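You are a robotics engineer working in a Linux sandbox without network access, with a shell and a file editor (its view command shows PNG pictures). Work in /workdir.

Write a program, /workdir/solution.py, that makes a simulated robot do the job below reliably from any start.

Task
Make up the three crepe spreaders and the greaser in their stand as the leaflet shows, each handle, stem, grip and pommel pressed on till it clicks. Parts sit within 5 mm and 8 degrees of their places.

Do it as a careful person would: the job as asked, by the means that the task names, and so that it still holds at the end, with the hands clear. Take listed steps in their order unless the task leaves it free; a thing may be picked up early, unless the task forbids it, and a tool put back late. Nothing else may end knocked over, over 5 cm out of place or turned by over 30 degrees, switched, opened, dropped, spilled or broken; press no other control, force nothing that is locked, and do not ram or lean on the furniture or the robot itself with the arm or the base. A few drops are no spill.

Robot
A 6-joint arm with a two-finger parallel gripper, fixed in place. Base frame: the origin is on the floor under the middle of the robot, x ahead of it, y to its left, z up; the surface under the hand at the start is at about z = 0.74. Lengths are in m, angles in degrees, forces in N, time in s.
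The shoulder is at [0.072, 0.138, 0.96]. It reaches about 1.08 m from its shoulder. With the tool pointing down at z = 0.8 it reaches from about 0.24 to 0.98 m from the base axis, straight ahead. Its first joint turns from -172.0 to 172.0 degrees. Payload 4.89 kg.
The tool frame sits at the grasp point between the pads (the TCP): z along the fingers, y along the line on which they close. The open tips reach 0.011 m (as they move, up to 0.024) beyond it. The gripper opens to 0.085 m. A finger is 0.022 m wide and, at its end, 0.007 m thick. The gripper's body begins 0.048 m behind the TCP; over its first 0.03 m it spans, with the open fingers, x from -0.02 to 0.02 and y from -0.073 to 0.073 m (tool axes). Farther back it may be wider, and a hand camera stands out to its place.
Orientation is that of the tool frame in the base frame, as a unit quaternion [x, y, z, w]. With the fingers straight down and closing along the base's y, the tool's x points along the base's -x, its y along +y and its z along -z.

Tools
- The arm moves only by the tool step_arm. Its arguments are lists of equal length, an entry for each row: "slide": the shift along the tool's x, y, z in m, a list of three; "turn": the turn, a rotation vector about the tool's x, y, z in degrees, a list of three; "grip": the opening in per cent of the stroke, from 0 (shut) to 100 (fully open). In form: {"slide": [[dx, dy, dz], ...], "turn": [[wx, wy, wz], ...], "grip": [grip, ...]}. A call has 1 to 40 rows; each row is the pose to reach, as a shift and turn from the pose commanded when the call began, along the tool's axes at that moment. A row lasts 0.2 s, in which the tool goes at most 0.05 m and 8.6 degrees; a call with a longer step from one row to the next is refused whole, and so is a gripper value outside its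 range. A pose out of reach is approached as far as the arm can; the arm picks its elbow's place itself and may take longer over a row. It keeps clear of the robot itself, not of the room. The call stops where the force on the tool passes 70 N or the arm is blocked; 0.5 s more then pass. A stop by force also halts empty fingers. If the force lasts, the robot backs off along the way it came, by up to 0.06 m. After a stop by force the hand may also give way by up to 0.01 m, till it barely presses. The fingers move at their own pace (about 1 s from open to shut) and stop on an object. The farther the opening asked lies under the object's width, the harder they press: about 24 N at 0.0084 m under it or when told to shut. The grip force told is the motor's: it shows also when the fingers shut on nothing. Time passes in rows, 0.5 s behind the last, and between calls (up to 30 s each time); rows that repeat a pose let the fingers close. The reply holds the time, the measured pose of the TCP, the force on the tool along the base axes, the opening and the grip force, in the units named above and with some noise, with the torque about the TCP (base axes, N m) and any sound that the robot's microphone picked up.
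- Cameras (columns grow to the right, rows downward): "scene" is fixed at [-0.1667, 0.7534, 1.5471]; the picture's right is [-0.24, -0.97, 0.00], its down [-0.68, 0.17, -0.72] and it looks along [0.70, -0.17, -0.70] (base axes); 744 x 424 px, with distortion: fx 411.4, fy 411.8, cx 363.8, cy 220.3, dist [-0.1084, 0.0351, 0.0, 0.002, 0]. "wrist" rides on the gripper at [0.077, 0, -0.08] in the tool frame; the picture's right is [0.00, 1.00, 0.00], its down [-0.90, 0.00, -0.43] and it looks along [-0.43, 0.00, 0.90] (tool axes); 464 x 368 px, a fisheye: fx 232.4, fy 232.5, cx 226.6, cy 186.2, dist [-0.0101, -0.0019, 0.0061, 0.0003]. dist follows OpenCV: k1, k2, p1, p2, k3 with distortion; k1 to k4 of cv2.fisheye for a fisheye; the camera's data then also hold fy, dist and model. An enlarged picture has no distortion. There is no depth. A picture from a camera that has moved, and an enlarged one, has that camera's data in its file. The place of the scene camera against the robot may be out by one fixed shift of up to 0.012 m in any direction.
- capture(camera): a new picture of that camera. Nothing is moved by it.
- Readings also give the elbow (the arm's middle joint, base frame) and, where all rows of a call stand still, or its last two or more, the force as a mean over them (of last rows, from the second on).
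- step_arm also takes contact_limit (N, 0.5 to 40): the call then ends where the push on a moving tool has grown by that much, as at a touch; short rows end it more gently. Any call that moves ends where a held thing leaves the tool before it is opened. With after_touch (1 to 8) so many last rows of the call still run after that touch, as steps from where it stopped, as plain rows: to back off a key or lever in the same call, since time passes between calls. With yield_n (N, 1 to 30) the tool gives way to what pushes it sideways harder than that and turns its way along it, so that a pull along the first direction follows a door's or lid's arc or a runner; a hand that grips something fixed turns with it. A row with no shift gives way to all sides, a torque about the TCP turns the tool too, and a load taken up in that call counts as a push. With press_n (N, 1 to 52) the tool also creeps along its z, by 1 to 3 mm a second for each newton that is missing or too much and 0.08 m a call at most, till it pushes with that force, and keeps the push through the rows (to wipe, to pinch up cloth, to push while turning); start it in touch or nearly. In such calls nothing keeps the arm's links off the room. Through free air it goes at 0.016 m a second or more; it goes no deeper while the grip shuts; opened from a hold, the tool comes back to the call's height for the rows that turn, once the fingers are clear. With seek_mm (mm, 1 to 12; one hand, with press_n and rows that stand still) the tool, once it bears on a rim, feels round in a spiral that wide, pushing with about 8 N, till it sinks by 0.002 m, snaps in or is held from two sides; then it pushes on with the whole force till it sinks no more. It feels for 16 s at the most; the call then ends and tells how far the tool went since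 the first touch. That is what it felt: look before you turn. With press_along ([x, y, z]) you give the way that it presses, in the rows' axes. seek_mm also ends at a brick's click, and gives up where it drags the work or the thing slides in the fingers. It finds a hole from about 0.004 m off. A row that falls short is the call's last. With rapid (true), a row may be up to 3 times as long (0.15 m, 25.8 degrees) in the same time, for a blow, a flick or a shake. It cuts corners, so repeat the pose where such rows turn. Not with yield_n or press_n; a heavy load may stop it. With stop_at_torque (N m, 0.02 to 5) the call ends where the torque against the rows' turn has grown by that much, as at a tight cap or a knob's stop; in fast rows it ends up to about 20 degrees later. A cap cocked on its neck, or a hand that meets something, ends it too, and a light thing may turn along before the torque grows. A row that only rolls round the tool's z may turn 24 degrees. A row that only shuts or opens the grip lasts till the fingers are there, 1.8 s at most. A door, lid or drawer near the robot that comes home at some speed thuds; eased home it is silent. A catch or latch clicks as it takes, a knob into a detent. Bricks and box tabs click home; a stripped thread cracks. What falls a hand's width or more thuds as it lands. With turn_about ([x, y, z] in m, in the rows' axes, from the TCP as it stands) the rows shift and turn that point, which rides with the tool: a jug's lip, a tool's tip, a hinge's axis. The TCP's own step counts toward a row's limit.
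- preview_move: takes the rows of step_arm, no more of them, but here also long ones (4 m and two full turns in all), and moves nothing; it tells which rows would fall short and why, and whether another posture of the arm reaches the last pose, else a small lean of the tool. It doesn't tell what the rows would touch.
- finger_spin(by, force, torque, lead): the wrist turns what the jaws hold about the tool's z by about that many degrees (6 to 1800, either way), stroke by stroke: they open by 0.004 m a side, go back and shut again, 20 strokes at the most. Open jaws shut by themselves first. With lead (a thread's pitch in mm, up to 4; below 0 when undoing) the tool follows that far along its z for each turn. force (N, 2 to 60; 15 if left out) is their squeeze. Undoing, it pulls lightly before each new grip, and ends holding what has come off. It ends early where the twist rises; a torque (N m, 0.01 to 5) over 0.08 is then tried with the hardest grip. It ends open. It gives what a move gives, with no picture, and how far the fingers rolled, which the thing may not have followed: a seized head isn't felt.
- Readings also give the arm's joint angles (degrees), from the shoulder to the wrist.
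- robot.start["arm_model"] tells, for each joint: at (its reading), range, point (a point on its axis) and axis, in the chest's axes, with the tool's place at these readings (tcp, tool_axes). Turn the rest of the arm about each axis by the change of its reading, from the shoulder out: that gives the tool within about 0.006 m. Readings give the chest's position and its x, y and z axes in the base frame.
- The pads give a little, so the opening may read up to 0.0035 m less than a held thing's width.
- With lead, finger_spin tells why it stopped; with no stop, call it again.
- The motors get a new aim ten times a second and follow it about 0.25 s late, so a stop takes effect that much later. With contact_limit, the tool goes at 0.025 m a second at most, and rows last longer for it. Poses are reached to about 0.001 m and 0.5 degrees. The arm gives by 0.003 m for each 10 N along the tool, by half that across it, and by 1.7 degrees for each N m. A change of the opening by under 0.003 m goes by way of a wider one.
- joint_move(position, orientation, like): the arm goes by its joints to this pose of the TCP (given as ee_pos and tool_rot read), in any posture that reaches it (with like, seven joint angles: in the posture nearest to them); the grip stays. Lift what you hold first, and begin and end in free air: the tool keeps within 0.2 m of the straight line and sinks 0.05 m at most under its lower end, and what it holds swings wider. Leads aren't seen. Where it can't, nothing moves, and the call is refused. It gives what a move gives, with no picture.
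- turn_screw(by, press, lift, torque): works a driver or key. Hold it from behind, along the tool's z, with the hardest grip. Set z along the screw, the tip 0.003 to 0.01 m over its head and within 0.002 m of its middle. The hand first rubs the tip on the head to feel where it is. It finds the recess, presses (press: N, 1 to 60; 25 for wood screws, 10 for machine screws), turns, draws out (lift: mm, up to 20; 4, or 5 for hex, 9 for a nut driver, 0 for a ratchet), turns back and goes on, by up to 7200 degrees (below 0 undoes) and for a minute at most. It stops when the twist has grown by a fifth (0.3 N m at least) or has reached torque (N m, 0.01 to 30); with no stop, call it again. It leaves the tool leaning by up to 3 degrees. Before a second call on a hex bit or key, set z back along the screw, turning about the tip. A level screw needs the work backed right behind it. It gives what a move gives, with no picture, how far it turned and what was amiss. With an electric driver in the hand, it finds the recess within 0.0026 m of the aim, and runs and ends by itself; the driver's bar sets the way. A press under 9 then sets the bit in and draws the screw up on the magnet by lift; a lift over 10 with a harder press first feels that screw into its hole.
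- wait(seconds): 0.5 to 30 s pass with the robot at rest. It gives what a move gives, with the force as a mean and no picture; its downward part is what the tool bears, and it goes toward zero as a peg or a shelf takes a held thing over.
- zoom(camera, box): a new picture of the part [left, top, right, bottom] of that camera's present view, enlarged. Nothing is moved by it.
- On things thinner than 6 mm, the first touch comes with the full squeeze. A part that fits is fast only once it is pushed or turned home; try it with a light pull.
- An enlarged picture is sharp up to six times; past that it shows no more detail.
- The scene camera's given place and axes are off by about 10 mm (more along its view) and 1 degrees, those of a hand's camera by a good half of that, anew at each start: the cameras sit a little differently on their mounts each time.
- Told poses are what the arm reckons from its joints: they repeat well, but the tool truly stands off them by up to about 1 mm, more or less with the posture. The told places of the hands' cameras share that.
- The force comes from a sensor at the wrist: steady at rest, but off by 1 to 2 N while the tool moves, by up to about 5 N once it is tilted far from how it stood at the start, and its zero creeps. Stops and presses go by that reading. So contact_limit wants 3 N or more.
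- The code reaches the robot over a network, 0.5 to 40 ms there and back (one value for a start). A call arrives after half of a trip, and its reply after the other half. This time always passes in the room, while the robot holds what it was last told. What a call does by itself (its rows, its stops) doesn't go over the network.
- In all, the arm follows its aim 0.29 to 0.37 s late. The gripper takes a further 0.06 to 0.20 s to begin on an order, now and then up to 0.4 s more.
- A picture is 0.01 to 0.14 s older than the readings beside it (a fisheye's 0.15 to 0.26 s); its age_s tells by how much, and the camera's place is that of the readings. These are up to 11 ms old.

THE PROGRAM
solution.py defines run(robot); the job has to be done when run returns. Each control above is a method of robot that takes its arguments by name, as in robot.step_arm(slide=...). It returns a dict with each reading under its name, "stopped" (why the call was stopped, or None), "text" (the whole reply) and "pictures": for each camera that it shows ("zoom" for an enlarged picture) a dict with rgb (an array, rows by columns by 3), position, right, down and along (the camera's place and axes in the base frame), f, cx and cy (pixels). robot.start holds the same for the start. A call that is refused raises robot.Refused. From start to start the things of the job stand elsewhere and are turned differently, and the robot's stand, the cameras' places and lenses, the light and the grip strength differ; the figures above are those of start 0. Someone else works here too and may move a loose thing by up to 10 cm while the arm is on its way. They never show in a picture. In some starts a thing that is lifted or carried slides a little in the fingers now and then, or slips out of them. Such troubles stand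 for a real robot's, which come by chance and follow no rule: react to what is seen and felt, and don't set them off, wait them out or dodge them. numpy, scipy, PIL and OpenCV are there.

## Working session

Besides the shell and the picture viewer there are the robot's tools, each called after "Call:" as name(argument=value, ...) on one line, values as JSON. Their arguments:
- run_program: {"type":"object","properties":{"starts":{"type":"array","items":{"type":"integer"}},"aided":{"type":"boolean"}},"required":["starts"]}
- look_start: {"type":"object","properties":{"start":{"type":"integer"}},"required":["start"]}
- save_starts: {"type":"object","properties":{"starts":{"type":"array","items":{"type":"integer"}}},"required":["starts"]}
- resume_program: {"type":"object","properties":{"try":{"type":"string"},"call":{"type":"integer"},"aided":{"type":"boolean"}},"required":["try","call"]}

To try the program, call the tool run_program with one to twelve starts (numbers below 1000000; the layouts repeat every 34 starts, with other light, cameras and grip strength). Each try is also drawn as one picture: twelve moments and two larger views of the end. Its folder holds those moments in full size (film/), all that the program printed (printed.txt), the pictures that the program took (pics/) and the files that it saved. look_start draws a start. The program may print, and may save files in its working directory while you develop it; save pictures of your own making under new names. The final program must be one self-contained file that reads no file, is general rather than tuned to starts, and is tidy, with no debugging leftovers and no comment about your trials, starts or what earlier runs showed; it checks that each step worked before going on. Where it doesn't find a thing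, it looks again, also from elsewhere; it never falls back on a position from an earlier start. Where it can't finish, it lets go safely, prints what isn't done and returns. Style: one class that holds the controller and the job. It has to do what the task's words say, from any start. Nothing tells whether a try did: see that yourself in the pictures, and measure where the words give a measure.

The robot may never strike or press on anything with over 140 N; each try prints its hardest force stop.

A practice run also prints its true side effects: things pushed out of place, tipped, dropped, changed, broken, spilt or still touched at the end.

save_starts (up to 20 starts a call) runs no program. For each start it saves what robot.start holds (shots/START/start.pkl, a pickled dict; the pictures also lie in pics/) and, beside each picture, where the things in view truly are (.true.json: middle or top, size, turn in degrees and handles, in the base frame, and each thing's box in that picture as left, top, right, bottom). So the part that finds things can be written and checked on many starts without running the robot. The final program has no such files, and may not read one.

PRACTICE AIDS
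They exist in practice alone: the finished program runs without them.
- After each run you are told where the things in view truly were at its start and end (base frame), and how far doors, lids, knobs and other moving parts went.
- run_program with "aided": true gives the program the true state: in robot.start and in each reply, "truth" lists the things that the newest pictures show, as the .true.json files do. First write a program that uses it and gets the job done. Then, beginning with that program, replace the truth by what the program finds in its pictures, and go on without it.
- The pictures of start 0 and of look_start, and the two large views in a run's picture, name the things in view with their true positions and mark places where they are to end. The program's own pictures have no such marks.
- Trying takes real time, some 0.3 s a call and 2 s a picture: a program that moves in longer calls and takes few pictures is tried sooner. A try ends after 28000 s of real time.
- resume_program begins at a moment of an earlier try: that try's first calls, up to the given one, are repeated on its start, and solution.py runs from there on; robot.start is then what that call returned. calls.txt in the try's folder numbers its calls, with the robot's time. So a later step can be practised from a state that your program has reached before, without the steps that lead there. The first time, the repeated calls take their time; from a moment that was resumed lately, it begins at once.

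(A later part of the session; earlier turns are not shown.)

```bash
cd /workdir && cat src/things.py src/detect.py
```

```text
# ---------------------------------------------------------------- the things of the job

def new_thing(name, kind, colour, bodies, **more):
    cloud = np.concatenate([body.cloud for body in bodies])
    return NS(name=name, kind=kind, colour=colour, bodies=bodies, middle=(cloud.min(0) + cloud.max(0)) / 2,
              height=cloud[:, 2].max(), T=None, on=None, home=False, last_seen=None, **more)


def new_part(name, kind, colour, bodies, base, seat, depth, width, holds):
    """A part that goes depth into or over its base, to the pose seat in the base's frame.

    It is gripped across its width, at one of the heights in holds.
    """
    return new_thing(name, kind, colour, bodies, base=base, seat=seat, depth=depth, width=width, holds=holds,
                     clicks=kind not in ('bar', 'puck'))


def new_fixtures():
    stand = new_thing('stand', 'stand', 'stand', [brick((-150, 150), (-110, 110), (0, 32))])
    rack = new_thing('rack', 'rack', 'rack', [brick((-120, 120), (-32, 32), (0, 36))])
    card = NS(cloud=np.array([[x, y, z] for x in (-210, 210) for y, z in ((-96.5, 0), (37.5, 265))]) * MM, round=False)
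    return stand, rack, new_thing('leaflet', 'leaflet', 'pale', [card])


def new_steps(stand):
    """The parts of each step of the leaflet."""
    bars, handles, grips = [], [], []
    for (x, length), size, colour, tall in zip(SLOTS, ('short', 'medium', 'long'), ('red', 'green', 'blue'),
                                               (124, 149, 174)):
        half = length / 2 / MM
        bars.append(new_part(f'{size} bar', 'bar', 'wood', [brick((-half, half), (-9, 9), (0, 40), 1.1)], stand,
                             frame([x, SEAT_Y, SLOT_FLOOR], turn(UP, 90)), 0.018, 0.018, [0.036]))
        dowel = [lathe((5.5, 14), (6.5, 15), (6.5, tall - 1.2), (5.3, tall)), lathe((3.8, 0), (4.8, 1), (4.8, 14))]
        handles.append(new_part(f'{size} handle', 'handle', 'wood', dowel, bars[-1], frame([0, 0, 0.026]), 0.014,
                                0.013, [(tall - 20) * MM, (tall - 12) * MM]))
        cap = [lathe((10.4, 0), (11.5, 2), (11.5, 29.7), (9.5, 33.5))]
        grips.append(new_part(f'{colour} grip', 'grip', colour, cap, handles[-1], frame([0, 0, (tall - 26) * MM]),
                              0.026, 0.023, [0.021, 0.025]))
    puck = new_part('felt puck', 'puck', 'pale', [lathe((26.3, 0), (27.5, 1.2), (27.5, 26.8), (26.3, 28))], stand,
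                    frame([WELL_X, SEAT_Y, WELL_FLOOR]), 0.011, 0.055, [0.028, 0.022])
    pin = [lathe((25.4, 16), (26, 16.6), (26, 18.5), (25.4, 19.1)), lathe((6, 19), (6, 73), (5, 74)),
           lathe((3.5, 0), (4.5, 1), (4.5, 16))]
    stem = new_part('greaser stem', 'stem', 'steel', pin, puck, frame([0, 0, 0.012]), 0.016, 0.012, [0.056])
    knob = [lathe((10.3, 5), (15.7, 13.5), (17, 23), (13, 32.3)), lathe((10, 0), (10.3, 5))]
    pommel = new_part('black pommel', 'pommel', 'black', knob, stem, frame([0, 0, 0.058]), 0.016, 0.033, [0.023])
    return [bars[::-1], handles[::-1], grips[::-1], [puck], [stem], [pommel]]


def size_of(thing):
    """The side of a square as large as a thing looks at the least."""
    spans = np.sort(np.ptp(thing.bodies[0].cloud, axis=0))
    return np.sqrt(spans[2] * spans[1 if thing.kind in ('rack', 'puck') else 0])


def mouth_of(part):
    """Points round the place where a part enters its base, in the frame of the seated part."""
    if part.kind == 'bar':
        half = part.bodies[0].cloud[:, 0].max()
        return np.array([[x, y, part.depth] for x in np.linspace(-half, half, 7) for y in (-0.01, 0.01)])
    radius = 0.028 if part.kind in ('puck', 'stem') else 0.008
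    return turn(UP, np.arange(0, 360, 30))[:, :, 0] * radius + UP * part.depth


def least_width(part):
    """The narrowest that the fingers stand while they hold a part."""
    return part.width * 0.6


def as_held(part, hold, width):
    """A part as it looks between the fingers: wood lies in their shade, and felt is squashed."""
    model = NS(**vars(part))
    if part.colour == 'wood':
        model.colour = 'shaded wood'
    if part.kind == 'puck':
        cloud, across = part.bodies[0].cloud, hold[1, :3]
        squash = max(0.0, 1 - (width + 0.0005) / part.width)
        model.bodies = [NS(cloud=cloud - squash * np.outer((cloud - part.middle) @ across, across), round=True)]
    return model


def solids_of(thing, T):
    """A thing as boxes with rounded upright edges: (pose, half sizes, radius). The leaflet brings the wall along."""
    if thing.kind == 'leaflet':
        return [(T @ frame([0, -0.0295, 0.1325], turn([1, 0, 0], -26.8)), np.array([0.213, 0.003, 0.151]), 0.0),
                (T @ frame([0, 0.04, 0.09]), np.array([0.213, 0.06, 0.09]), 0.0),
                (T @ frame([0, 0.3, 0.5]), np.array([0.45, 0.19, 0.5]), 0.0)]
    solids = []
    for body in thing.bodies:
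        low, high = body.cloud.min(0), body.cloud.max(0)
        half = (high - low) / 2
        solids.append((T @ frame((low + high) / 2), half * UP if body.round else half, half[0] * body.round))
    return solids


def gap_to(solids, centres, radii):
    """The least gap between each set of balls and the solids."""
    gap = np.full(centres.shape[:-2], 1.0)
    for T, half, radius in solids:
        q = abs((centres - T[:3, 3]) @ T[:3, :3]) - half
        flat = np.hypot(np.maximum(q[..., 0], 0), np.maximum(q[..., 1], 0)) - radius
        gap = np.minimum(gap, (np.hypot(np.maximum(flat, 0), np.maximum(q[..., 2], 0)) - radii).min(-1))
    return gap


def balls_of(thing):
    """Balls (x, y, z, radius) that fill a part."""
    balls = []
    for T, half, radius in solids_of(thing, np.eye(4)):
        half = half + [radius, radius, 0]
        r = max(half.min(), 0.006)
        spans = [np.linspace(r - h, h - r, int(np.ceil((h - r) / r)) + 1) if h > r else [0] for h in half]
        spots = np.stack(np.meshgrid(*spans), -1).reshape(-1, 3)
        if radius:
            spots[:, :2] *= np.minimum(1, (radius - r) / (np.hypot(*spots[:, :2].T) + 1e-9)).clip(0)[:, None]
        balls.append(np.c_[carry(T, spots), np.full(len(spots), r)])
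    return np.concatenate(balls)


# ---------------------------------------------------------------- the hand

def tip_reach(opening):
    """How far the finger tips stand beyond the tool's origin."""
    return 0.024 - 0.0572 + np.sqrt(0.0572 ** 2 - (opening / 2 - 0.0058) ** 2)


def hand_balls(opening, tip):
    """Balls (x, y, z, radius) round the hand and its camera, in the tool frame; the radii include a margin."""
    y, knee, heel = opening / 2, 0.056 + opening * 0.085, -0.06 - opening * 0.2
    finger = [(0.009, y + 0.004, tip - 0.002, 0.004), (0.008, y + 0.009, tip - 0.007, 0.0055)]
    finger += [(0.005, y + 0.006, tip - k, 0.008) for k in (0.008, 0.018, 0.028)]
    finger += [(0.009, y + 0.009, tip - 0.047, 0.013), (0.005, y + 0.024, tip - 0.047, 0.014),
               (0.005, (y + 0.024 + knee) / 2, (tip - 0.047 + heel) / 2, 0.015), (0.005, knee, heel, 0.017),
               (0.007, y / 2 + 0.013, tip / 2 - 0.066, 0.018), (0.003, 0.045, -0.09, 0.022),
               (0.002, 0.013, -0.07, 0.024)]
    balls = [(sx * x, sy * y, z, r) for x, y, z, r in finger for sx in (-1, 1) for sy in (-1, 1)]
    balls += [(0.083, 0, -0.092, 0.029), (0.052, 0, -0.105, 0.02), (-0.042, 0, -0.094, 0.027), (-0.042, 0, -0.112, 0.027)]
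    balls += [(0, 0, z, 0.048) for z in np.arange(-0.105, -0.28, -0.028)]
    return np.array(balls)


def hand_clouds(opening):
    """Convex pieces of the hand that hide things from its camera."""
    y, tip, knee, heel = opening / 2, tip_reach(opening), 0.056 + opening * 0.085, -0.06 - opening * 0.2
    pieces = [[(0.011, y, tip), (0.011, y + 0.008, tip), (0.011, y, tip - 0.038), (0.011, y + 0.014, tip - 0.038)],
              [(0.0135, y + 0.006, tip - 0.042), (0.0135, y + 0.031, tip - 0.042), (0.0135, knee + 0.008, heel + 0.004),
               (0.0135, knee, heel - 0.01)],
              [(0.0195, y + 0.001, tip - 0.046), (0.0195, y + 0.012, tip - 0.041), (0.0195, y + 0.018, tip - 0.05),
               (0.0195, 0.005, -0.085), (0.0195, 0.022, -0.085)],
              [(0.017, 0, -0.06), (0.017, 0.03, -0.06), (0.036, 0, -0.085), (0.036, 0.045, -0.085)]]
    return [np.array([(sx * x, sy * y, z) for x, y, z in piece for sx in (-1, 1)]) for piece in pieces for sy in (-1, 1)]


def tool_axes(heading, tilt=0.0):
    """The tool's axes with its camera looking along heading and its fingers leaning that way by tilt."""
    return turn(UP, heading) @ turn([0, 1, 0], 180 - tilt)


# ---------------------------------------------------------------- finding things from scratch

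def table_tint(rgb):
    """The tints of the table top, which fills more of the picture than anything else so red."""
    tint = tints(cv2.GaussianBlur(rgb, (0, 0), 1.2)).reshape(-1, 3)
    red = tint[(tint[:, 0] > 0.22) & (tint[:, 0] - tint[:, 1] > 0.17) & (tint[:, 2] > 3.4)]
    return np.median(red, 0) if len(red) > 0.03 * len(tint) else None


def colour_map(view, colour):
    if view.tint is None:
        view.tint = tints(cv2.GaussianBlur(view.rgb, (0, 0), 0.8)) - view.table
    return likeness(view.tint, colour)


def plan_of(view, image, centre, radius, cell, heights, unknown=0.0):
    """The ground plan round centre of what an image marks at all the given heights."""
    axis = np.arange(-int(radius / cell), int(radius / cell) + 1) * cell
    x, y = np.meshgrid(centre[0] + axis, centre[1] + axis)
    marked = np.where(view.hand > 0, np.float32(0), image - np.float32(unknown))
    spots = [project(view, np.stack([x, y, np.full_like(x, z)], -1)) for z in heights]
    return np.min([sample(marked, uv) + np.float32(unknown) for uv in spots], 0)


def scan(plans, centre, cell, size, angles, score):
    """Slides and turns a pattern over ground plans; gives the best score, place and angle.

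    score gets a function mean(plan, x0, x1, y0, y1) of boxes that lie within size of the pattern's middle.
    """
    half, pad = len(plans[0]) // 2, int(size / cell) + 2
    n = 2 * half + 1
    best = (-np.inf, None, None)
    for angle in angles:
        R = turn(UP, angle)[:2, :2]
        M = np.c_[R, half - R @ [half + pad, half + pad]]
        sums = [cv2.integral(cv2.warpAffine(plan, M, (n + 2 * pad,) * 2, flags=cv2.INTER_LINEAR | cv2.WARP_INVERSE_MAP),
                             sdepth=cv2.CV_32F) for plan in plans]

        def mean(k, *box):
            x0, x1, y0, y1 = (int(np.floor(v / cell + 1)) + pad for v in box)
            part = [sums[k][y:y + n, x:x + n] for y in (y0, y1) for x in (x0, x1)]
            return (part[0] - part[1] - part[2] + part[3]) / ((x1 - x0) * (y1 - y0))

        values = score(mean)
        row, column = np.unravel_index(values.argmax(), values.shape)
        if values[row, column] > best[0]:
            best = (float(values[row, column]), centre[:2] + R @ [column - half, row - half] * cell, angle)
    return best


def ring(mean, k, x, y, width):
    """The means over the four strips that border a box with the half sizes x and y."""
    return (mean(k, x, x + width, -y, y), mean(k, -x - width, -x, -y, y),
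            mean(k, -x, x, y, y + width), mean(k, -x, x, -y - width, -y))


def spot_stand(view, centre, radius, table_z):
    """Roughly where the stand is: a brown slab with table top round it."""
    plans = [plan_of(view, colour_map(view, colour), centre, radius, 0.01, [table_z + 0.016])
             for colour in ('stand', 'table')]
    value, place, angle = scan(plans, centre, 0.01, 0.22, range(0, 180, 10), lambda mean: (
        mean(0, -0.14, 0.14, -0.1, 0.1) + sum(ring(mean, 1, 0.17, 0.13, 0.03)) / 4))
    return frame([*place, table_z], turn(UP, angle)) if value > 1.1 else None


def match_stand(view, centre, radius, table_z, angles):
    """The stand's pose by the pattern of its dark slots."""
    top = [table_z + STAND_TOP]
    slab = plan_of(view, colour_map(view, 'stand'), centre, radius + 0.19, 0.003, top, 0.5)
    shade = view.tint[..., 2]
    dark = np.clip(cv2.morphologyEx(shade, cv2.MORPH_BLACKHAT, np.ones((int(view.f / 9) | 1,) * 2)) * 2, 0, 1)
    plans = [slab, plan_of(view, dark, centre, radius + 0.19, 0.003, top)]

    def score(mean):
        total = mean(0, -0.145, 0.145, -0.105, 0.105) - sum(ring(mean, 0, 0.155, 0.115, 0.015)) / 8
        for x, length in SLOTS:
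            span = SEAT_Y - length / 2, SEAT_Y + length / 2
            total = total + (mean(1, x - 0.009, x + 0.009, *span) - mean(1, x + 0.012, x + 0.03, *span) / 2
                             - mean(1, x - 0.03, x - 0.012, *span) / 2) / 3
        return total

    value, place, angle = scan(plans, centre, 0.003, 0.18, angles, score)
    return frame([*place, table_z], turn(UP, angle)) if value > 0.9 else None


def match_leaflet(view, centre, radius, table_z, facing):
    """The leaflet's pose by its lower edge, which faces the robot."""
    plans = [plan_of(view, colour_map(view, colour), centre, radius, 0.005, [table_z]) for colour in ('pale', 'table')]
    value, place, angle = scan(plans, centre, 0.005, 0.27, facing - 90 + np.arange(-60, 61, 3), lambda mean: (
        np.minimum(mean(0, -0.2, 0, 0.003, 0.018), mean(0, 0, 0.2, 0.003, 0.018)) - mean(0, -0.2, 0.2, -0.02, -0.004)
        + (mean(1, 0.22, 0.26, -0.005, 0.012) + mean(1, -0.26, -0.22, -0.005, 0.012)) / 2))
    return frame([*place, table_z], turn(UP, angle)) @ frame([0, 0.0965, 0]) if value > 0.8 else None


def blobs(mask, least=12):
    count, labels, stats, middles = cv2.connectedComponentsWithStats(mask.astype(np.uint8))
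    return [NS(middle=middles[k], area=stats[k, 4], mask=labels == k) for k in range(1, count) if stats[k, 4] >= least]


def match_box(view, image, thing, centre, radius, floor):
    """The pose near centre at which an upright box best fills a marked patch of the picture, or None."""
    x, y, height = thing.bodies[0].cloud.max(0)
    plans = [plan_of(view, image, centre, radius + x, 0.002, floor + np.array([0.003, height - 0.003]), 0.5)]

    def score(mean):
        around = ring(mean, 0, x + 0.004, y + 0.003, 0.008)
        return (np.minimum(mean(0, -x, 0, -y, y), mean(0, 0, x, -y, y))
                - np.maximum(around[0], around[1]) - (around[2] + around[3]) / 2)

    value, place, angle = scan(plans, centre, 0.002, x + 0.02, np.arange(0, 180, 3), score)
    return frame([*place, floor], turn(UP, angle)) if value > 0.3 else None


def agreement(view, thing, T, covers=(), floor=-np.inf):
    """How fully a thing's colour fills its outline, less how far it spills over; and how much of it shows."""
    clouds = clouds_of(thing, T, floor)
    shape = paint(view, clouds)
    free = (view.hand | paint(view, covers, 1)) == 0
    whole = max(cv2.contourArea(cv2.convexHull(project(view, cloud).astype(np.float32))) for cloud in clouds)
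    shown = min(1.0, (shape * free).sum() / (whole + 1))
    if shown < 0.05:
        return 0.0, 0.0
    like = colour_map(view, thing.colour)
    wide = int(np.clip(np.sqrt(shape.sum()) / 6, 4, 20))
    border = (paint(view, clouds, wide) > paint(view, clouds, wide // 2)) & free
    return float(like[(shape > 0) & free].mean() - (like[border].mean() if border.any() else 0)), float(shown)
```

```bash
cd /workdir && cat src/job0.py src/plan.py
```

```text
# ---------------------------------------------------------------- the controller and the job

class Job:
    def __init__(self, robot):
        self.robot = robot
        self.arm = self.measure_arm()
        self.stand, self.rack, self.leaflet = new_fixtures()
        self.steps = new_steps(self.stand)
        self.parts = sum(self.steps, [])
        self.things = [self.stand, self.rack, self.leaflet] + self.parts
        self.table_z = 0.74
        self.unexplored = [(frame([0, 0, self.table_z]), np.array([2, 2, 0.27]), 0.0)]
        self.daring = 0.0
        self.held = self.hold = None
        self.opening = STROKE
        self.clicks = 0
        self.note(robot.start)
        self.fisheye = robot.start['pictures']['wrist']
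        tool = frame(self.T[:3, 3], np.dot(robot.start['arm_model']['tool_axes'], robot.start['chest axes']).T)
        self.lens = np.linalg.inv(tool) @ place_of(self.fisheye)
        self.mount = np.eye(4)
        self.table = None
        self.overviews = []
        self.unread = [part for part in self.parts if part.kind in ('handle', 'stem')]

    # ------------------------------------------------------------ moving

    def note(self, reply):
        self.T = frame(reply['ee_pos'], Rot.from_quat(reply['tool_rot']).as_matrix())
        self.width = reply['grip_width']
        self.clicks += str(reply.get('heard')).count('snap')
        return reply

    def follow(self, poses, **options):
        """Takes the tool through close poses; tells whether it got to the last one without a stop."""
        poses = np.array(poses)
        while len(poses):
            rows = np.linalg.inv(self.T) @ poses[:40]
            turns = Rot.from_matrix(rows[:, :3, :3]).as_rotvec(degrees=True)
            count = int((np.maximum.accumulate(np.linalg.norm(turns, axis=1)) < 150).sum())
            reply = self.note(self.robot.step_arm(slide=rows[:count, :3, 3].tolist(), turn=turns[:count].tolist(),
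                                                  grip=[100 * self.opening / STROKE] * count, **options))
            if reply['stopped']:
                return False
            poses = poses[count:]
        return True

    def slide(self, goal, step, rest=0, **options):
        far, angle = apart(self.T, goal)
        count = int(max(far / step, angle / 4)) + 1
        return self.follow(between(self.T, goal, [*np.arange(1, count + 1) / count] + [1] * rest), **options)

    def settle(self, goal, within=0.0003):
        """Goes straight to a near pose, and corrects what the motors leave over."""
        for _ in range(4):
            far, angle = apart(self.T, goal)
            if (far < within and angle < 600 * within) or not self.slide(goal, 0.01, rest=1):
                break

    def fingers(self, opening):
        self.opening = opening
        self.follow([self.T])

    def course(self, goal, height):
        """Rows from here up to a height, round the first joint and down to the goal."""
        ends = np.stack([self.T, goal])
        x, y, z = (ends[:, :3, 3] - self.arm.pivot * [1, 1, 0]).T
        azimuth = np.degrees(np.arctan2(y, x))
        first, last = np.c_[azimuth, np.hypot(x, y), z, np.einsum('nij,nj->ni', turn(UP, -azimuth), ends[:, :3, 2]),
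                            self.roll_of(ends, self.posture(ends[:, :3, 3], ends[:, :3, 2]))]
        knots = [first, first.copy(), last.copy(), last]
        knots[1][2], knots[2][2] = max(height, z[0]), max(height, z[1])
        rows = []
        for a, b in zip(knots, knots[1:]):
            d = abs(b - a)
            far = np.linalg.norm([np.radians(d[0]) * max(a[1], b[1]), d[1], d[2]])
            angle = np.degrees(np.linalg.norm(d[3:6])) * 1.5 + abs(b[0] - a[0] - b[6] + a[6]) + d[0] / 3
            count = int(np.ceil(1.5 * max(far / 0.04, angle / 7) - 0.01))
            t = np.arange(1, count + 1)[:, None] / max(count, 1)
            rows.append(a + (b - a) * t * t * (3 - 2 * t))
        rows = np.concatenate(rows + [[last, last]])
        R = turn(UP, rows[:, 0])
        p = self.arm.pivot * [1, 1, 0] + R[:, :, 0] * rows[:, 1:2] + UP * rows[:, 2:3]
        axis = np.einsum('nij,nj->ni', R, rows[:, 3:6] / np.linalg.norm(rows[:, 3:6], axis=1)[:, None])
        for _ in range(4):
            joints = self.posture(p, axis)
            p = p - joints.out * np.maximum(joints.excess - 0.0004, 0)[:, None]
        roll = np.radians(rows[:, 6:])
        across = np.cross(joints.fore_axis, axis) * np.sin(roll) - joints.fore_axis * np.cos(roll)
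        return np.stack([frame(at, np.c_[x, np.cross(z, x), z]) for at, x, z in zip(p, across, axis)])

    def balls(self, opening=None):
        """Balls round the hand and what it holds."""
        if self.held is None:
            opening = max(self.width, opening or 0)
            return hand_balls(min(opening, STROKE), tip_reach(min(self.width, self.opening)))
        load = balls_of(self.held)
        return np.r_[hand_balls(self.held.width, tip_reach(self.held.width)),
                     np.c_[carry(self.hold, load[:, :3]), load[:, 3]]]

    def route(self, goal, opening=None):
        """The lowest course to the goal that keeps clear of everything, or None."""
        balls, solids = self.balls(opening), self.solids()
        ends = self.room(np.stack([self.T, goal]), balls, solids, False)
        best, lowest = (-np.inf, None), min(self.T[2, 3], goal[2, 3])
        for height in lowest + np.arange(0, 0.45, 0.025):
            rows = self.course(goal, height)
            poses = np.concatenate([between(a, b, [0.5, 1]) for a, b in zip([self.T, *rows], rows)])
            needed = 0.018
            for end, gap in zip((self.T, goal), ends):
                needed = np.minimum(needed, gap - 0.002 + 0.1 * np.linalg.norm(poses[:, :3, 3] - end[:3, 3], axis=1))
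            gaps = self.room(poses, balls, solids, False)
            spare = (gaps - needed).min()
            if spare > best[0] + 0.0005 and gaps.min() > min(*ends, 0.005) - 0.002:
                best = (spare, rows)
            if spare >= 0:
                break
        return best[1]

    def travel(self, goal, opening=None):
        """Goes to a pose in free air; tells whether it arrived with all that it held."""
        for _ in range(3):
            rows = self.route(goal, opening)
            if rows is None:
                return False
            self.opening = self.opening if opening is None else opening
            self.follow(rows)
            if self.lost_hold():
                return False
            far, angle = apart(self.T, goal)
            if far < 0.006 and angle < 2:
                return True
        return False

    def lost_hold(self):
        """Notes that a part has slipped out of the fingers."""
        part = self.held
        if part is None or self.width > least_width(part):
            return False
        print(f'The {part.name} slipped out of the fingers.')
        part.last_seen = carry(self.T @ self.hold, part.middle)
        part.T = self.held = None
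        return True

    # ------------------------------------------------------------ the arm's reach and room

    def measure_arm(self):
        start = self.robot.start
        model = start['arm_model']
        points, side = np.array(model['point']), np.array(model['axis'][1])
        across = (points - points[0]) @ side
        flat = points - np.outer(across, side)
        return NS(pivot=points[0] + start['chest position'], upper=np.linalg.norm(flat[3] - flat[1]),
                  fore=np.linalg.norm(flat[4] - flat[3]), upper_side=across[1], fore_side=across[3],
                  wrist_side=across[5], wrist=0.1, tool=np.linalg.norm(points[6] - model['tcp']) + 0.1,
                  roll=model['range'][6][1] - 6)

    def posture(self, p, z):
        """The arm's joints for tool places p and tool axes z; excess is how far they lie out of reach."""
        arm = self.arm
        wrist = p - arm.tool * z
        rel = wrist - arm.pivot
        pan = np.arctan2(rel[:, 1], rel[:, 0]) - np.arcsin(np.minimum(1, arm.wrist_side / np.hypot(*rel[:, :2].T)))
        out = np.stack([np.cos(pan), np.sin(pan), 0 * pan], 1)
        side = np.cross(UP, out)
        fore_axis = np.cross(z, side)
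        swing = np.linalg.norm(fore_axis, axis=1)
        fore_axis /= swing[:, None] + 1e-9
        knuckle = wrist - arm.wrist * fore_axis
        r, h = ((knuckle - arm.pivot) * out).sum(1), knuckle[:, 2] - arm.pivot[2]
        longest = (arm.upper + arm.fore) * np.cos(np.radians(LEAST_BEND / 2))
        bend = np.arccos(np.clip((r * r + h * h - arm.upper ** 2 - arm.fore ** 2) / (2 * arm.upper * arm.fore), -1, 1))
        lift = np.arctan2(r, h) - np.arctan2(arm.fore * np.sin(bend), arm.upper + arm.fore * np.cos(bend))
        elbow = arm.pivot + arm.upper * (np.sin(lift)[:, None] * out + np.cos(lift)[:, None] * UP)
        return NS(out=out, side=side, fore_axis=fore_axis, wrist=wrist, knuckle=knuckle, elbow=elbow,
                  excess=r - np.sqrt(np.maximum(longest ** 2 - h * h, 0)), cramped=(r < 0.2) | (swing < 0.35))

    def roll_of(self, poses, joints):
        x, z = poses[:, :3, 0], poses[:, :3, 2]
        return np.degrees(np.arctan2((np.cross(x, joints.fore_axis) * z).sum(1), -(joints.fore_axis * x).sum(1)))

    def room(self, poses, balls, solids, strict=True):
        """For each tool pose the gap that hand and arm leave to the table and the solids; -1 if out of reach."""
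        arm = self.arm
        j = self.posture(poses[:, :3, 3], poses[:, :3, 2])
        ok = (j.excess < 0.0005) & ~j.cramped & (abs(self.roll_of(poses, j)) < arm.roll) if strict else j.excess < 0.003
        hand = np.einsum('nij,kj->nki', poses[ok, :3, :3], balls[:, :3]) + poses[ok, None, :3, 3]
        wrist, knuckle, elbow, side, axis = (a[ok, None] for a in (j.wrist, j.knuckle, j.elbow, j.side, j.fore_axis))
        fore_end = knuckle + (arm.fore_side - arm.wrist_side) * side
        links = [(wrist, knuckle - 0.025 * axis, 5, 0.053), (knuckle, fore_end - 0.015 * side, 6, 0.053),
                 (fore_end, elbow + arm.fore_side * side, 12, 0.056), (elbow, elbow + 0.15 * side, 4, 0.075),
                 (elbow + arm.upper_side * side, arm.pivot + arm.upper_side * side, 10, 0.066)]
        limbs = np.concatenate([a + (b - a) * np.linspace(0, 1, n)[:, None] for a, b, n, _ in links], 1)
        centres = np.concatenate([hand, limbs], 1)
        radii = np.concatenate([balls[:, 3]] + [np.full(n, r) for _, _, n, r in links])
        gap = np.full(len(poses), -1.0)
        gap[ok] = np.min([gap_to(solids, centres, radii), gap_to(self.unexplored, hand, balls[:, 3]),
                          (centres[..., 2] - radii).min(-1) - self.table_z], 0)
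        return gap

    def solids(self, moved=None):
        """All that stands on the table, with the things in moved at other poses."""
        poses = [(thing, (moved or {}).get(thing.name, thing.T)) for thing in self.things if thing is not self.held]
        return [solid for thing, T in poses if T is not None for solid in solids_of(thing, T)]

    # ------------------------------------------------------------ choosing grasps

    def seat_of(self, part):
        """Where a part belongs; it stands square to the stand however its base is seen to lean."""
        seat = part.base.T @ part.seat
        return frame(seat[:3, 3], turn(UP, yaw_of(seat)))

    def grasps(self, part):
        """Tool poses in the part's frame, with what each costs."""
        deep = tip_reach(part.width) - PAD_DEPTH
        found = []
        for tilt in TILTS:
            for rank, height in enumerate(part.holds):
                for shift in (0, -0.02, 0.02) if part.kind == 'bar' else (0,):
                    G = frame([shift, 0, height], tool_axes(0, tilt)) @ frame([0, 0, -deep])
                    found.append((G, abs(tilt) / 12 + 0.2 * (tilt < 0) + 0.3 * rank + abs(shift) * 40))
        return sorted(found, key=lambda grasp: grasp[1])

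    def stance(self, part, T, G, solids):
        """The best tool pose that holds a part at T with the grasp G, and what it costs (None: there is none)."""
        spins = np.arange(0, 360, 180 if part.kind == 'bar' else 7.5)
        poses = np.stack([T @ frame(R=R) @ G for R in turn(UP, spins)])
        balls = hand_balls(part.width + FINGER_GAP, tip_reach(part.width))
        gap = self.room(poses, balls, solids)
        for rise in (HOVER / 3, HOVER * 2 / 3, HOVER):
            live = gap > -self.daring
            gap[live] = np.minimum(gap[live], self.room(raised(poses[live], rise), balls, solids))
        live = gap > -self.daring
        if not live.any():
            return None, np.inf
        poses, gap = poses[live], gap[live]
        wide = self.room(poses, balls[balls[:, 3] > 0.01], solids)
        joints = self.posture(poses[:, :3, 3], poses[:, :3, 2])
        cost = (np.maximum(0.015 - wide, 0) * 120 - np.minimum(gap, 0) * 1000
                + np.maximum(joints.excess + 0.012, 0) * 50 + abs(self.roll_of(poses, joints)) / 300)
        return poses[cost.argmin()], cost.min()

    def plan_move(self, part, start, goal):
        """The cheapest grasp that serves both at the start and at the goal, or None."""
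        here, there = self.solids({part.name: start}), self.solids({part.name: goal})
        best = None
        for G, cost in self.grasps(part):
            if best and cost >= best.cost:
                break
            pick, pick_cost = self.stance(part, start, G, here)
            if pick is None:
                continue
            put, put_cost = self.stance(part, goal, G, there)
            if put is not None and (not best or cost + pick_cost + put_cost < best.cost):
                best = NS(pick=pick, put=put, cost=cost + pick_cost + put_cost)
        return best
```

```bash
cd /workdir && cat src/see.py
```

```text
    # ------------------------------------------------------------ looking

    def view_of(self, picture):
        """A picture of the hand's camera, with the corrected place of that camera and a mask of the hand."""
        rgb = picture['rgb'].astype(np.float32)
        self.T = place_of(picture) @ np.linalg.inv(self.lens)
        if self.table is None:
            self.table = table_tint(rgb)
        view = NS(told=place_of(picture), T=place_of(picture) @ self.mount, f=picture['f'], dist=None, rgb=rgb,
                  centre=np.array([picture['cx'], picture['cy']]), table=self.table, tint=None)
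        view.hand = paint(view, [carry(self.T, cloud) for cloud in hand_clouds(min(self.width, STROKE))], 2 + int(view.f / 400))
        return view

    def look(self, points, margin):
        """An enlarged picture of the hand's camera that takes in some points with a margin (m)."""
        q = carry(np.linalg.inv(self.T @ self.lens @ self.mount), np.reshape(points, (-1, 3)))
        depth = np.maximum(q[:, 2:], 0.3 * np.linalg.norm(q, axis=1)[:, None])
        low, high = ((q[:, :2] - margin) / depth).min(0), ((q[:, :2] + margin) / depth).max(0)
        spare = np.maximum(0.12 - (high - low) / 2, 0)
        low, high = np.clip(low - spare, -1.1, 0.7), np.clip(high + spare, -0.7, 1.1)
        boxes = []
        for corners in (np.array([low, high]), np.array([[low[0], high[1]], [high[0], low[1]]])):
            r = np.linalg.norm(corners, axis=1)[:, None] + 1e-9
            uv = corners / r * np.arctan(r) * self.fisheye['f'] + [self.fisheye['cx'], self.fisheye['cy']]
            boxes.append(np.clip([uv.min(0), uv.max(0)], 0, self.fisheye['rgb'].shape[1::-1]))
        box = min(boxes, key=lambda corners: np.ptp(corners, axis=0).max())
        reply = self.robot.zoom(camera='wrist', box=[int(v) for v in box.ravel()])
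        return self.view_of(reply['pictures']['zoom'])

    def azimuth(self, point):
        return np.degrees(np.arctan2(point[1] - self.arm.pivot[1], point[0] - self.arm.pivot[0]))

    def spot(self, azimuth, radius):
        return np.r_[(self.arm.pivot + turn(UP, azimuth)[:, 0] * radius)[:2], self.table_z]

    def face(self, point, distance, headings, slopes):
        """Brings the camera to look at a point from the first free one of some sides; tells whether it got there."""
        for slope in slopes:
            for heading in headings:
                R = tool_axes(heading, slope - 12)
                pose = frame(point - tool_axes(heading, slope)[:, 2] * distance - R @ self.lens[:3, 3], R)
                if self.room(pose[None], self.balls(STROKE), self.solids())[0] > 0.015 and self.travel(pose, STROKE):
                    return True
        return False

    def floor_of(self, thing):
        """The height below which a thing is sunk in what it stands in."""
        if thing.on is None or thing.kind in ('grip', 'pommel'):
            return -np.inf
        return carry(thing.on.T, UP * thing.on.height)[2] + 0.001

    def covers(self, view, thing, T):
        """The pieces of other things that may hide a thing in a picture."""
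        foot = max(self.floor_of(thing), np.concatenate(clouds_of(thing, T))[:, 2].min())
        far = np.linalg.norm(carry(T, thing.middle)[:2] - view.T[:2, 3])
        pieces = clouds_of(self.held, self.T @ self.hold) if self.held not in (None, thing) else []
        for other in self.things:
            flush = thing.kind == 'puck' and other.on is thing
            if other.T is not None and not flush and not any(other is skip for skip in (thing, thing.on, self.held)):
                nearer = np.linalg.norm(carry(other.T, other.middle)[:2] - view.T[:2, 3]) < far + 0.005
                for cloud in clouds_of(other, floor=self.floor_of(other)):
                    if cloud[:, 2].max() > foot + 0.002 and (nearer or cloud[:, 2].min() > foot + 0.005):
                        pieces.append(cloud)
        return pieces

    def blends(self, thing):
        """The pieces of other things against which a wooden part's edges cannot be told."""
        if thing.colour != 'wood' or not (thing is self.held or (thing.kind == 'handle' and thing.on is thing.base)):
            return []
        return [cloud for other in self.things if other.colour in ('wood', 'rack') and other.T is not None
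                and other is not thing for cloud in clouds_of(other, floor=self.floor_of(other))]

    def shift(self, thing, T):
        """Notes a new pose of a thing, and of all that it bears."""
        for other in self.things:
            if other.on is thing and other.T is not None and thing.T is not None:
                self.shift(other, T @ np.linalg.inv(thing.T) @ other.T)
        thing.T = T

    def examine(self, view, thing, T, reach, rise=0.0003, lean=0.2):
        """Fits a thing that stands near T, and rates the fit."""
        covers, floor = self.covers(view, thing, T) + self.blends(thing), self.floor_of(thing)
        spin = 0 if thing.bodies[0].round and lean_of(T) < 45 else np.degrees(reach / 0.07)
        about = frame(T[:3, 3]) if thing.on is not None else None
        result = fit([view], thing, T, [reach, reach, rise, lean, lean, spin], reach, covers, floor, about)
        result.fill, result.shown = agreement(view, thing, result.T, covers, floor)
        result.good = result.share > 0.55 and result.count > 40 and (result.fill > 0.3 or thing.on is not None)
        return result

    def measure(self, thing, view=None, reach=0.005, **slack):
        """Looks at a thing where it is believed to be and notes its pose; tells whether it was there."""
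        view = view or self.look(np.concatenate(clouds_of(thing, floor=self.floor_of(thing))), 0.012)
        for span in (reach, 2.5 * reach):
            result = self.examine(view, thing, thing.T, span, **slack)
            if result.good:
                self.shift(thing, result.T)
                return True
        return False

    # ------------------------------------------------------------ finding things

    def guess_stand(self):
        """Where the fixed camera sees the stand, or None."""
        picture = self.robot.capture(camera='scene')['pictures']['scene']
        rgb = picture['rgb'].astype(np.float32)
        view = NS(T=place_of(picture), f=picture['f'], centre=np.array([picture['cx'], picture['cy']]), rgb=rgb,
                  dist=picture['dist'], table=table_tint(rgb), hand=np.zeros(rgb.shape[:2], np.uint8), tint=None)
        T = spot_stand(view, self.arm.pivot, 1.1, self.table_z) if view.table is not None else None
        return None if T is None else T[:3, 3]

    def find_stand(self):
        guesses = [self.guess_stand()] + [self.spot(azimuth, 0.65) for azimuth in (0, 30, -30, 60, -60, 90, -90)]
        for point in guesses:
            if point is None or not self.face(point, 0.52, [self.azimuth(point)], (15, 25, 35)):
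                continue
            view = self.look(point, 0.3)
            T = spot_stand(view, point, 0.3, self.table_z) if view.table is not None else None
            if T is not None:
                angles = yaw_of(T) + np.add.outer([0, 180], np.arange(-12, 13, 3)).ravel()
                T = match_stand(view, T[:3, 3], 0.04, self.table_z, angles)
            if T is not None:
                self.shift(self.stand, T)
                if self.measure(self.stand, self.look(carry(T, self.stand.bodies[0].cloud), 0.02), rise=0.02, lean=2):
                    T = self.stand.T
                    self.shift(self.stand, frame([*T[:2, 3], self.table_z], turn(UP, yaw_of(T))))
                    return
        raise RuntimeError('the stand was not found')

    def find_leaflet(self):
        """Finds the leaflet, which is the one tall thing in the hand's way."""
        for side in (0, 25, -25):
            azimuth = self.azimuth(self.stand.T[:3, 3]) + side
            point = self.spot(azimuth, 0.98) + UP * 0.08
            if not self.face(point, 0.72, [azimuth], (48, 40)):
                continue
            view = self.look(point, 0.45)
            T = match_leaflet(view, point, 0.4, self.table_z, azimuth)
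            if T is not None:
                results = [fit([view], self.leaflet, T @ frame([shift, 0, 0]), [0.02, 0.02, 0.01, 1, 1, 5], 0.02)
                           for shift in (0, -0.04, 0.04, -0.08, 0.08)]
                best = max(results, key=lambda result: result.share)
                if best.share > 0.6:
                    self.leaflet.T = frame([*best.T[:2, 3], self.table_z], turn(UP, yaw_of(best.T)))
                    return
        raise RuntimeError('the leaflet was not found')

    def calibrate(self):
        """Finds how the hand's camera really sits, from views of the stand from all round."""
        stand, sights = self.stand, []
        centre = carry(stand.T, UP * STAND_TOP)
        sides = [(0, 38, 0.36), (75, 30, 0.34), (140, 12, 0.3), (0, 12, 0.46), (-140, 12, 0.3), (-75, 30, 0.34),
                 (0, 12, 0.31), (40, 20, 0.4), (-40, 20, 0.4), (100, 12, 0.33), (-100, 12, 0.33)]
        for heading, slope, far in sides:
            if len(sights) == 7:
                break
            if not self.face(centre, far, self.azimuth(centre) + heading * np.array([1, 0.85]), (slope, slope - 8)):
                continue
            view = self.look(carry(stand.T, stand.bodies[0].cloud), 0.02)
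            T = match_stand(view, centre, 0.05, self.table_z, yaw_of(stand.T) + np.arange(-4, 5, 2))
            result = fit([view], stand, T, [0.01, 0.01, 0.02, 2, 2, 3], 0.008) if T is not None else None
            if result and result.share > 0.55:
                found = edges(view, stand, result.T, 0.001, view.hand)
                sights.append((view, carry(np.linalg.inv(result.T), found.points[found.good]),
                               found.at[found.good], found.normals[found.good]))
        if len(sights) < 4:
            raise RuntimeError('the stand was not seen well enough to gauge the camera')

        def poses(x):
            return nudged(np.eye(4), x[:6], np.zeros(3)), nudged(stand.T, np.r_[x[6:9], 0, 0, x[9]], stand.T[:3, 3])

        def misfit(x):
            mount, T = poses(x)
            errors = [x / [0.02, 0.02, 0.02, 0.03, 0.03, 0.03, 0.1, 0.1, 0.001, 0.3]]
            for view, points, at, normals in sights:
                view.T = view.told @ mount
                errors.append(((project(view, carry(T, points)) - at) * normals).sum(1))
            return np.concatenate(errors)

        x = least_squares(misfit, np.zeros(10), loss='soft_l1', f_scale=0.5, x_scale=1e-3).x
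        self.mount, stand.T = poses(x)
        self.table_z = stand.T[2, 3]

    def loose(self):
        """The things that stand free on the table, or have yet to be found."""
        return [thing for thing in [self.rack] + self.parts if thing.on is None and thing is not self.held]

    def forget(self, thing):
        thing.last_seen = carry(thing.T, thing.middle)
        for other in self.things:
            if other.on is thing:
                self.forget(other)
                if thing is self.rack:
                    self.unread.append(other)
        thing.T, thing.on, thing.home = None, None, False

    def strange(self, view, colour):
        """Marks the colour wherever no known thing accounts for it."""
        known = [cloud for thing in self.things if thing.T is not None and thing is not self.held
                 and thing is not self.stand for cloud in clouds_of(thing)]
        return colour_map(view, colour) * (1 - (paint(view, known, 2) | view.hand))

    def notice(self, view):
        """Brings what is known of the loose things in line with a wide picture."""
        for thing in self.loose():
            if thing.T is not None:
                fill, shown = agreement(view, thing, thing.T, self.covers(view, thing, thing.T))
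                if shown > 0.6 and fill < 0.25:
                    self.forget(thing)
        known = paint(view, [cloud for thing in self.things if thing.T is not None and thing is not self.leaflet
                             for cloud in clouds_of(thing)], 2)
        backdrop = np.maximum(colour_map(view, 'table'), known)
        for colour in ('rack', 'wood', 'red', 'green', 'blue', 'black', 'pale'):
            if colour == 'wood' and self.rack.T is not None and self.unread:
                continue
            for blob in blobs(self.strange(view, colour) > 0.5):
                rows, columns = np.nonzero(blob.mask)
                points = np.array([ground(view, (u, v), self.table_z + 0.018) for u in (columns.min(), columns.max())
                                   for v in (rows.min(), rows.max())])
                size = np.sqrt(blob.area) * np.linalg.norm(points.mean(0) - view.T[:3, 3]) / view.f
                wanted = [thing for thing in self.loose() if thing.colour == colour and 0.6 < size / size_of(thing) < 3.5]
                border = (cv2.dilate(blob.mask.astype(np.uint8), np.ones((13, 13))) > blob.mask) & (view.hand == 0)
                if not wanted or backdrop[border].mean() < 0.5 or self.strange(view, colour)[blob.mask].mean() < 0.4:
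                    continue
                if wanted[0].bodies[0].round and colour != 'wood':
                    T = frame(ground(view, blob.middle, self.table_z + wanted[0].middle[2]) - wanted[0].middle)
                    if agreement(view, wanted[0], T)[0] < (0.3 if wanted[0].T is None else 0.5):
                        continue
                cut = blob.mask[[0, -1]].any() or blob.mask[:, [0, -1]].any()
                self.identify(self.look(points, 0.1 if cut else 0.025), wanted, points)

    def identify(self, view, wanted, points):
        """Finds out which of the wanted things a patch of colour between some points is, and how they stand."""
        centre, radius = points.mean(0), np.ptp(points[:, :2], axis=0).max() / 2
        wanted = list(wanted)
        while wanted:
            results = []
            for thing in wanted:
                for T in self.guesses(view, thing, centre, radius):
                    result = self.examine(view, thing, T, 0.006)
                    if result.share > 0.72 and result.fill > 0.5 and result.shown > 0.7:
                        results.append((result.share + result.fill, thing, result.T))
            if not results:
                return
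            _, thing, T = max(results, key=lambda result: result[0])
            self.shift(thing, T)
            wanted = [other for other in wanted if other is not thing]

    def guesses(self, view, thing, centre, radius):
        """Poses worth trying for a thing that may lie near centre."""
        image = self.strange(view, thing.colour)
        if thing.kind == 'rack':
            image = np.maximum(image, self.strange(view, 'steel'))
        if thing.kind in ('bar', 'rack'):
            T = match_box(view, image, thing, centre, radius, self.table_z)
            return [] if T is None else [T]
        if thing.kind in ('handle', 'stem'):
            return []
        patches = sorted(blobs(cv2.morphologyEx(image, cv2.MORPH_CLOSE, np.ones((5, 5))) > 0.5), key=lambda blob: -blob.area)
        return [frame(ground(view, blob.middle, self.table_z + thing.middle[2]) - thing.middle) for blob in patches[:1]]

    def read_rack(self):
        """Looks at the rack from the side to tell which handle stands in which hole."""
        rack = self.rack
        racked = self.unread
        handles = [part for part in racked if part.kind == 'handle']
        centre = carry(rack.T, UP * 0.07)
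        sides = sorted(yaw_of(rack.T) + np.array([90, -90, 60, -60, 120, -120]),
                       key=lambda heading: abs(wrap(heading - self.azimuth(centre))))
        if not self.face(centre, 0.42, sides, (45, 35, 25)):
            return
        view = self.look(carry(rack.T, np.r_[rack.bodies[0].cloud, [UP * 0.2]]), 0.02)
        self.measure(rack, view, 0.003)
        layouts = []
        for T in (rack.T, rack.T @ frame(R=turn(UP, 180))):
            for holes in permutations(RACK_HOLES, len(handles)):
                places = [(part, T @ frame([x, 0, RACK_FLOOR])) for part, x in zip(handles, holes)]
                places += [(part, T @ frame([RACK_STEM, 0, RACK_STEM_FLOOR])) for part in racked if part.kind == 'stem']
                floor = T[2, 3] + rack.height
                layouts.append((sum(agreement(view, part, at, (), floor)[0] for part, at in places), T, places))
        _, rack.T, places = max(layouts, key=lambda layout: layout[0])
        for part, T in places:
            part.T, part.on = T, rack
        self.unread = [part for part, _ in places if not self.measure(part, view, 0.002, lean=3)]
        for part in self.unread:
            part.T = part.on = None

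    def survey(self, wanted, near=None):
        """Looks over the table, from other sides too, till the wanted things are found."""
        middle = self.azimuth(self.stand.T[:3, 3])
        spots = [self.spot(middle + side, radius) for side, radius in
                 ((30, 0.58), (28, 0.86), (0, 0.86), (-28, 0.86), (-30, 0.58), (0, 0.45))]
        sights = [(spot, turned) for turned in (0, 70, -70) for spot in spots]
        if near is not None:
            sights = [(np.r_[near[:2], self.table_z], turned) for turned in (0, 60)] + sights
        for point, turned in sights:
            if all(thing.T is not None for thing in wanted):
                return
            if self.face(point, 0.5, self.azimuth(point) + turned * np.array([1, 0.5]), (15, 25, 35, 5)):
                view = self.look(point, 0.28)
                self.overviews = self.overviews[-7:] + [view]
                self.notice(view)
                if self.rack.T is not None and self.unread:
                    self.read_rack()
        missing = [thing.name for thing in wanted if thing.T is None]
        if missing:
            raise RuntimeError('not found: ' + ', '.join(missing))
```

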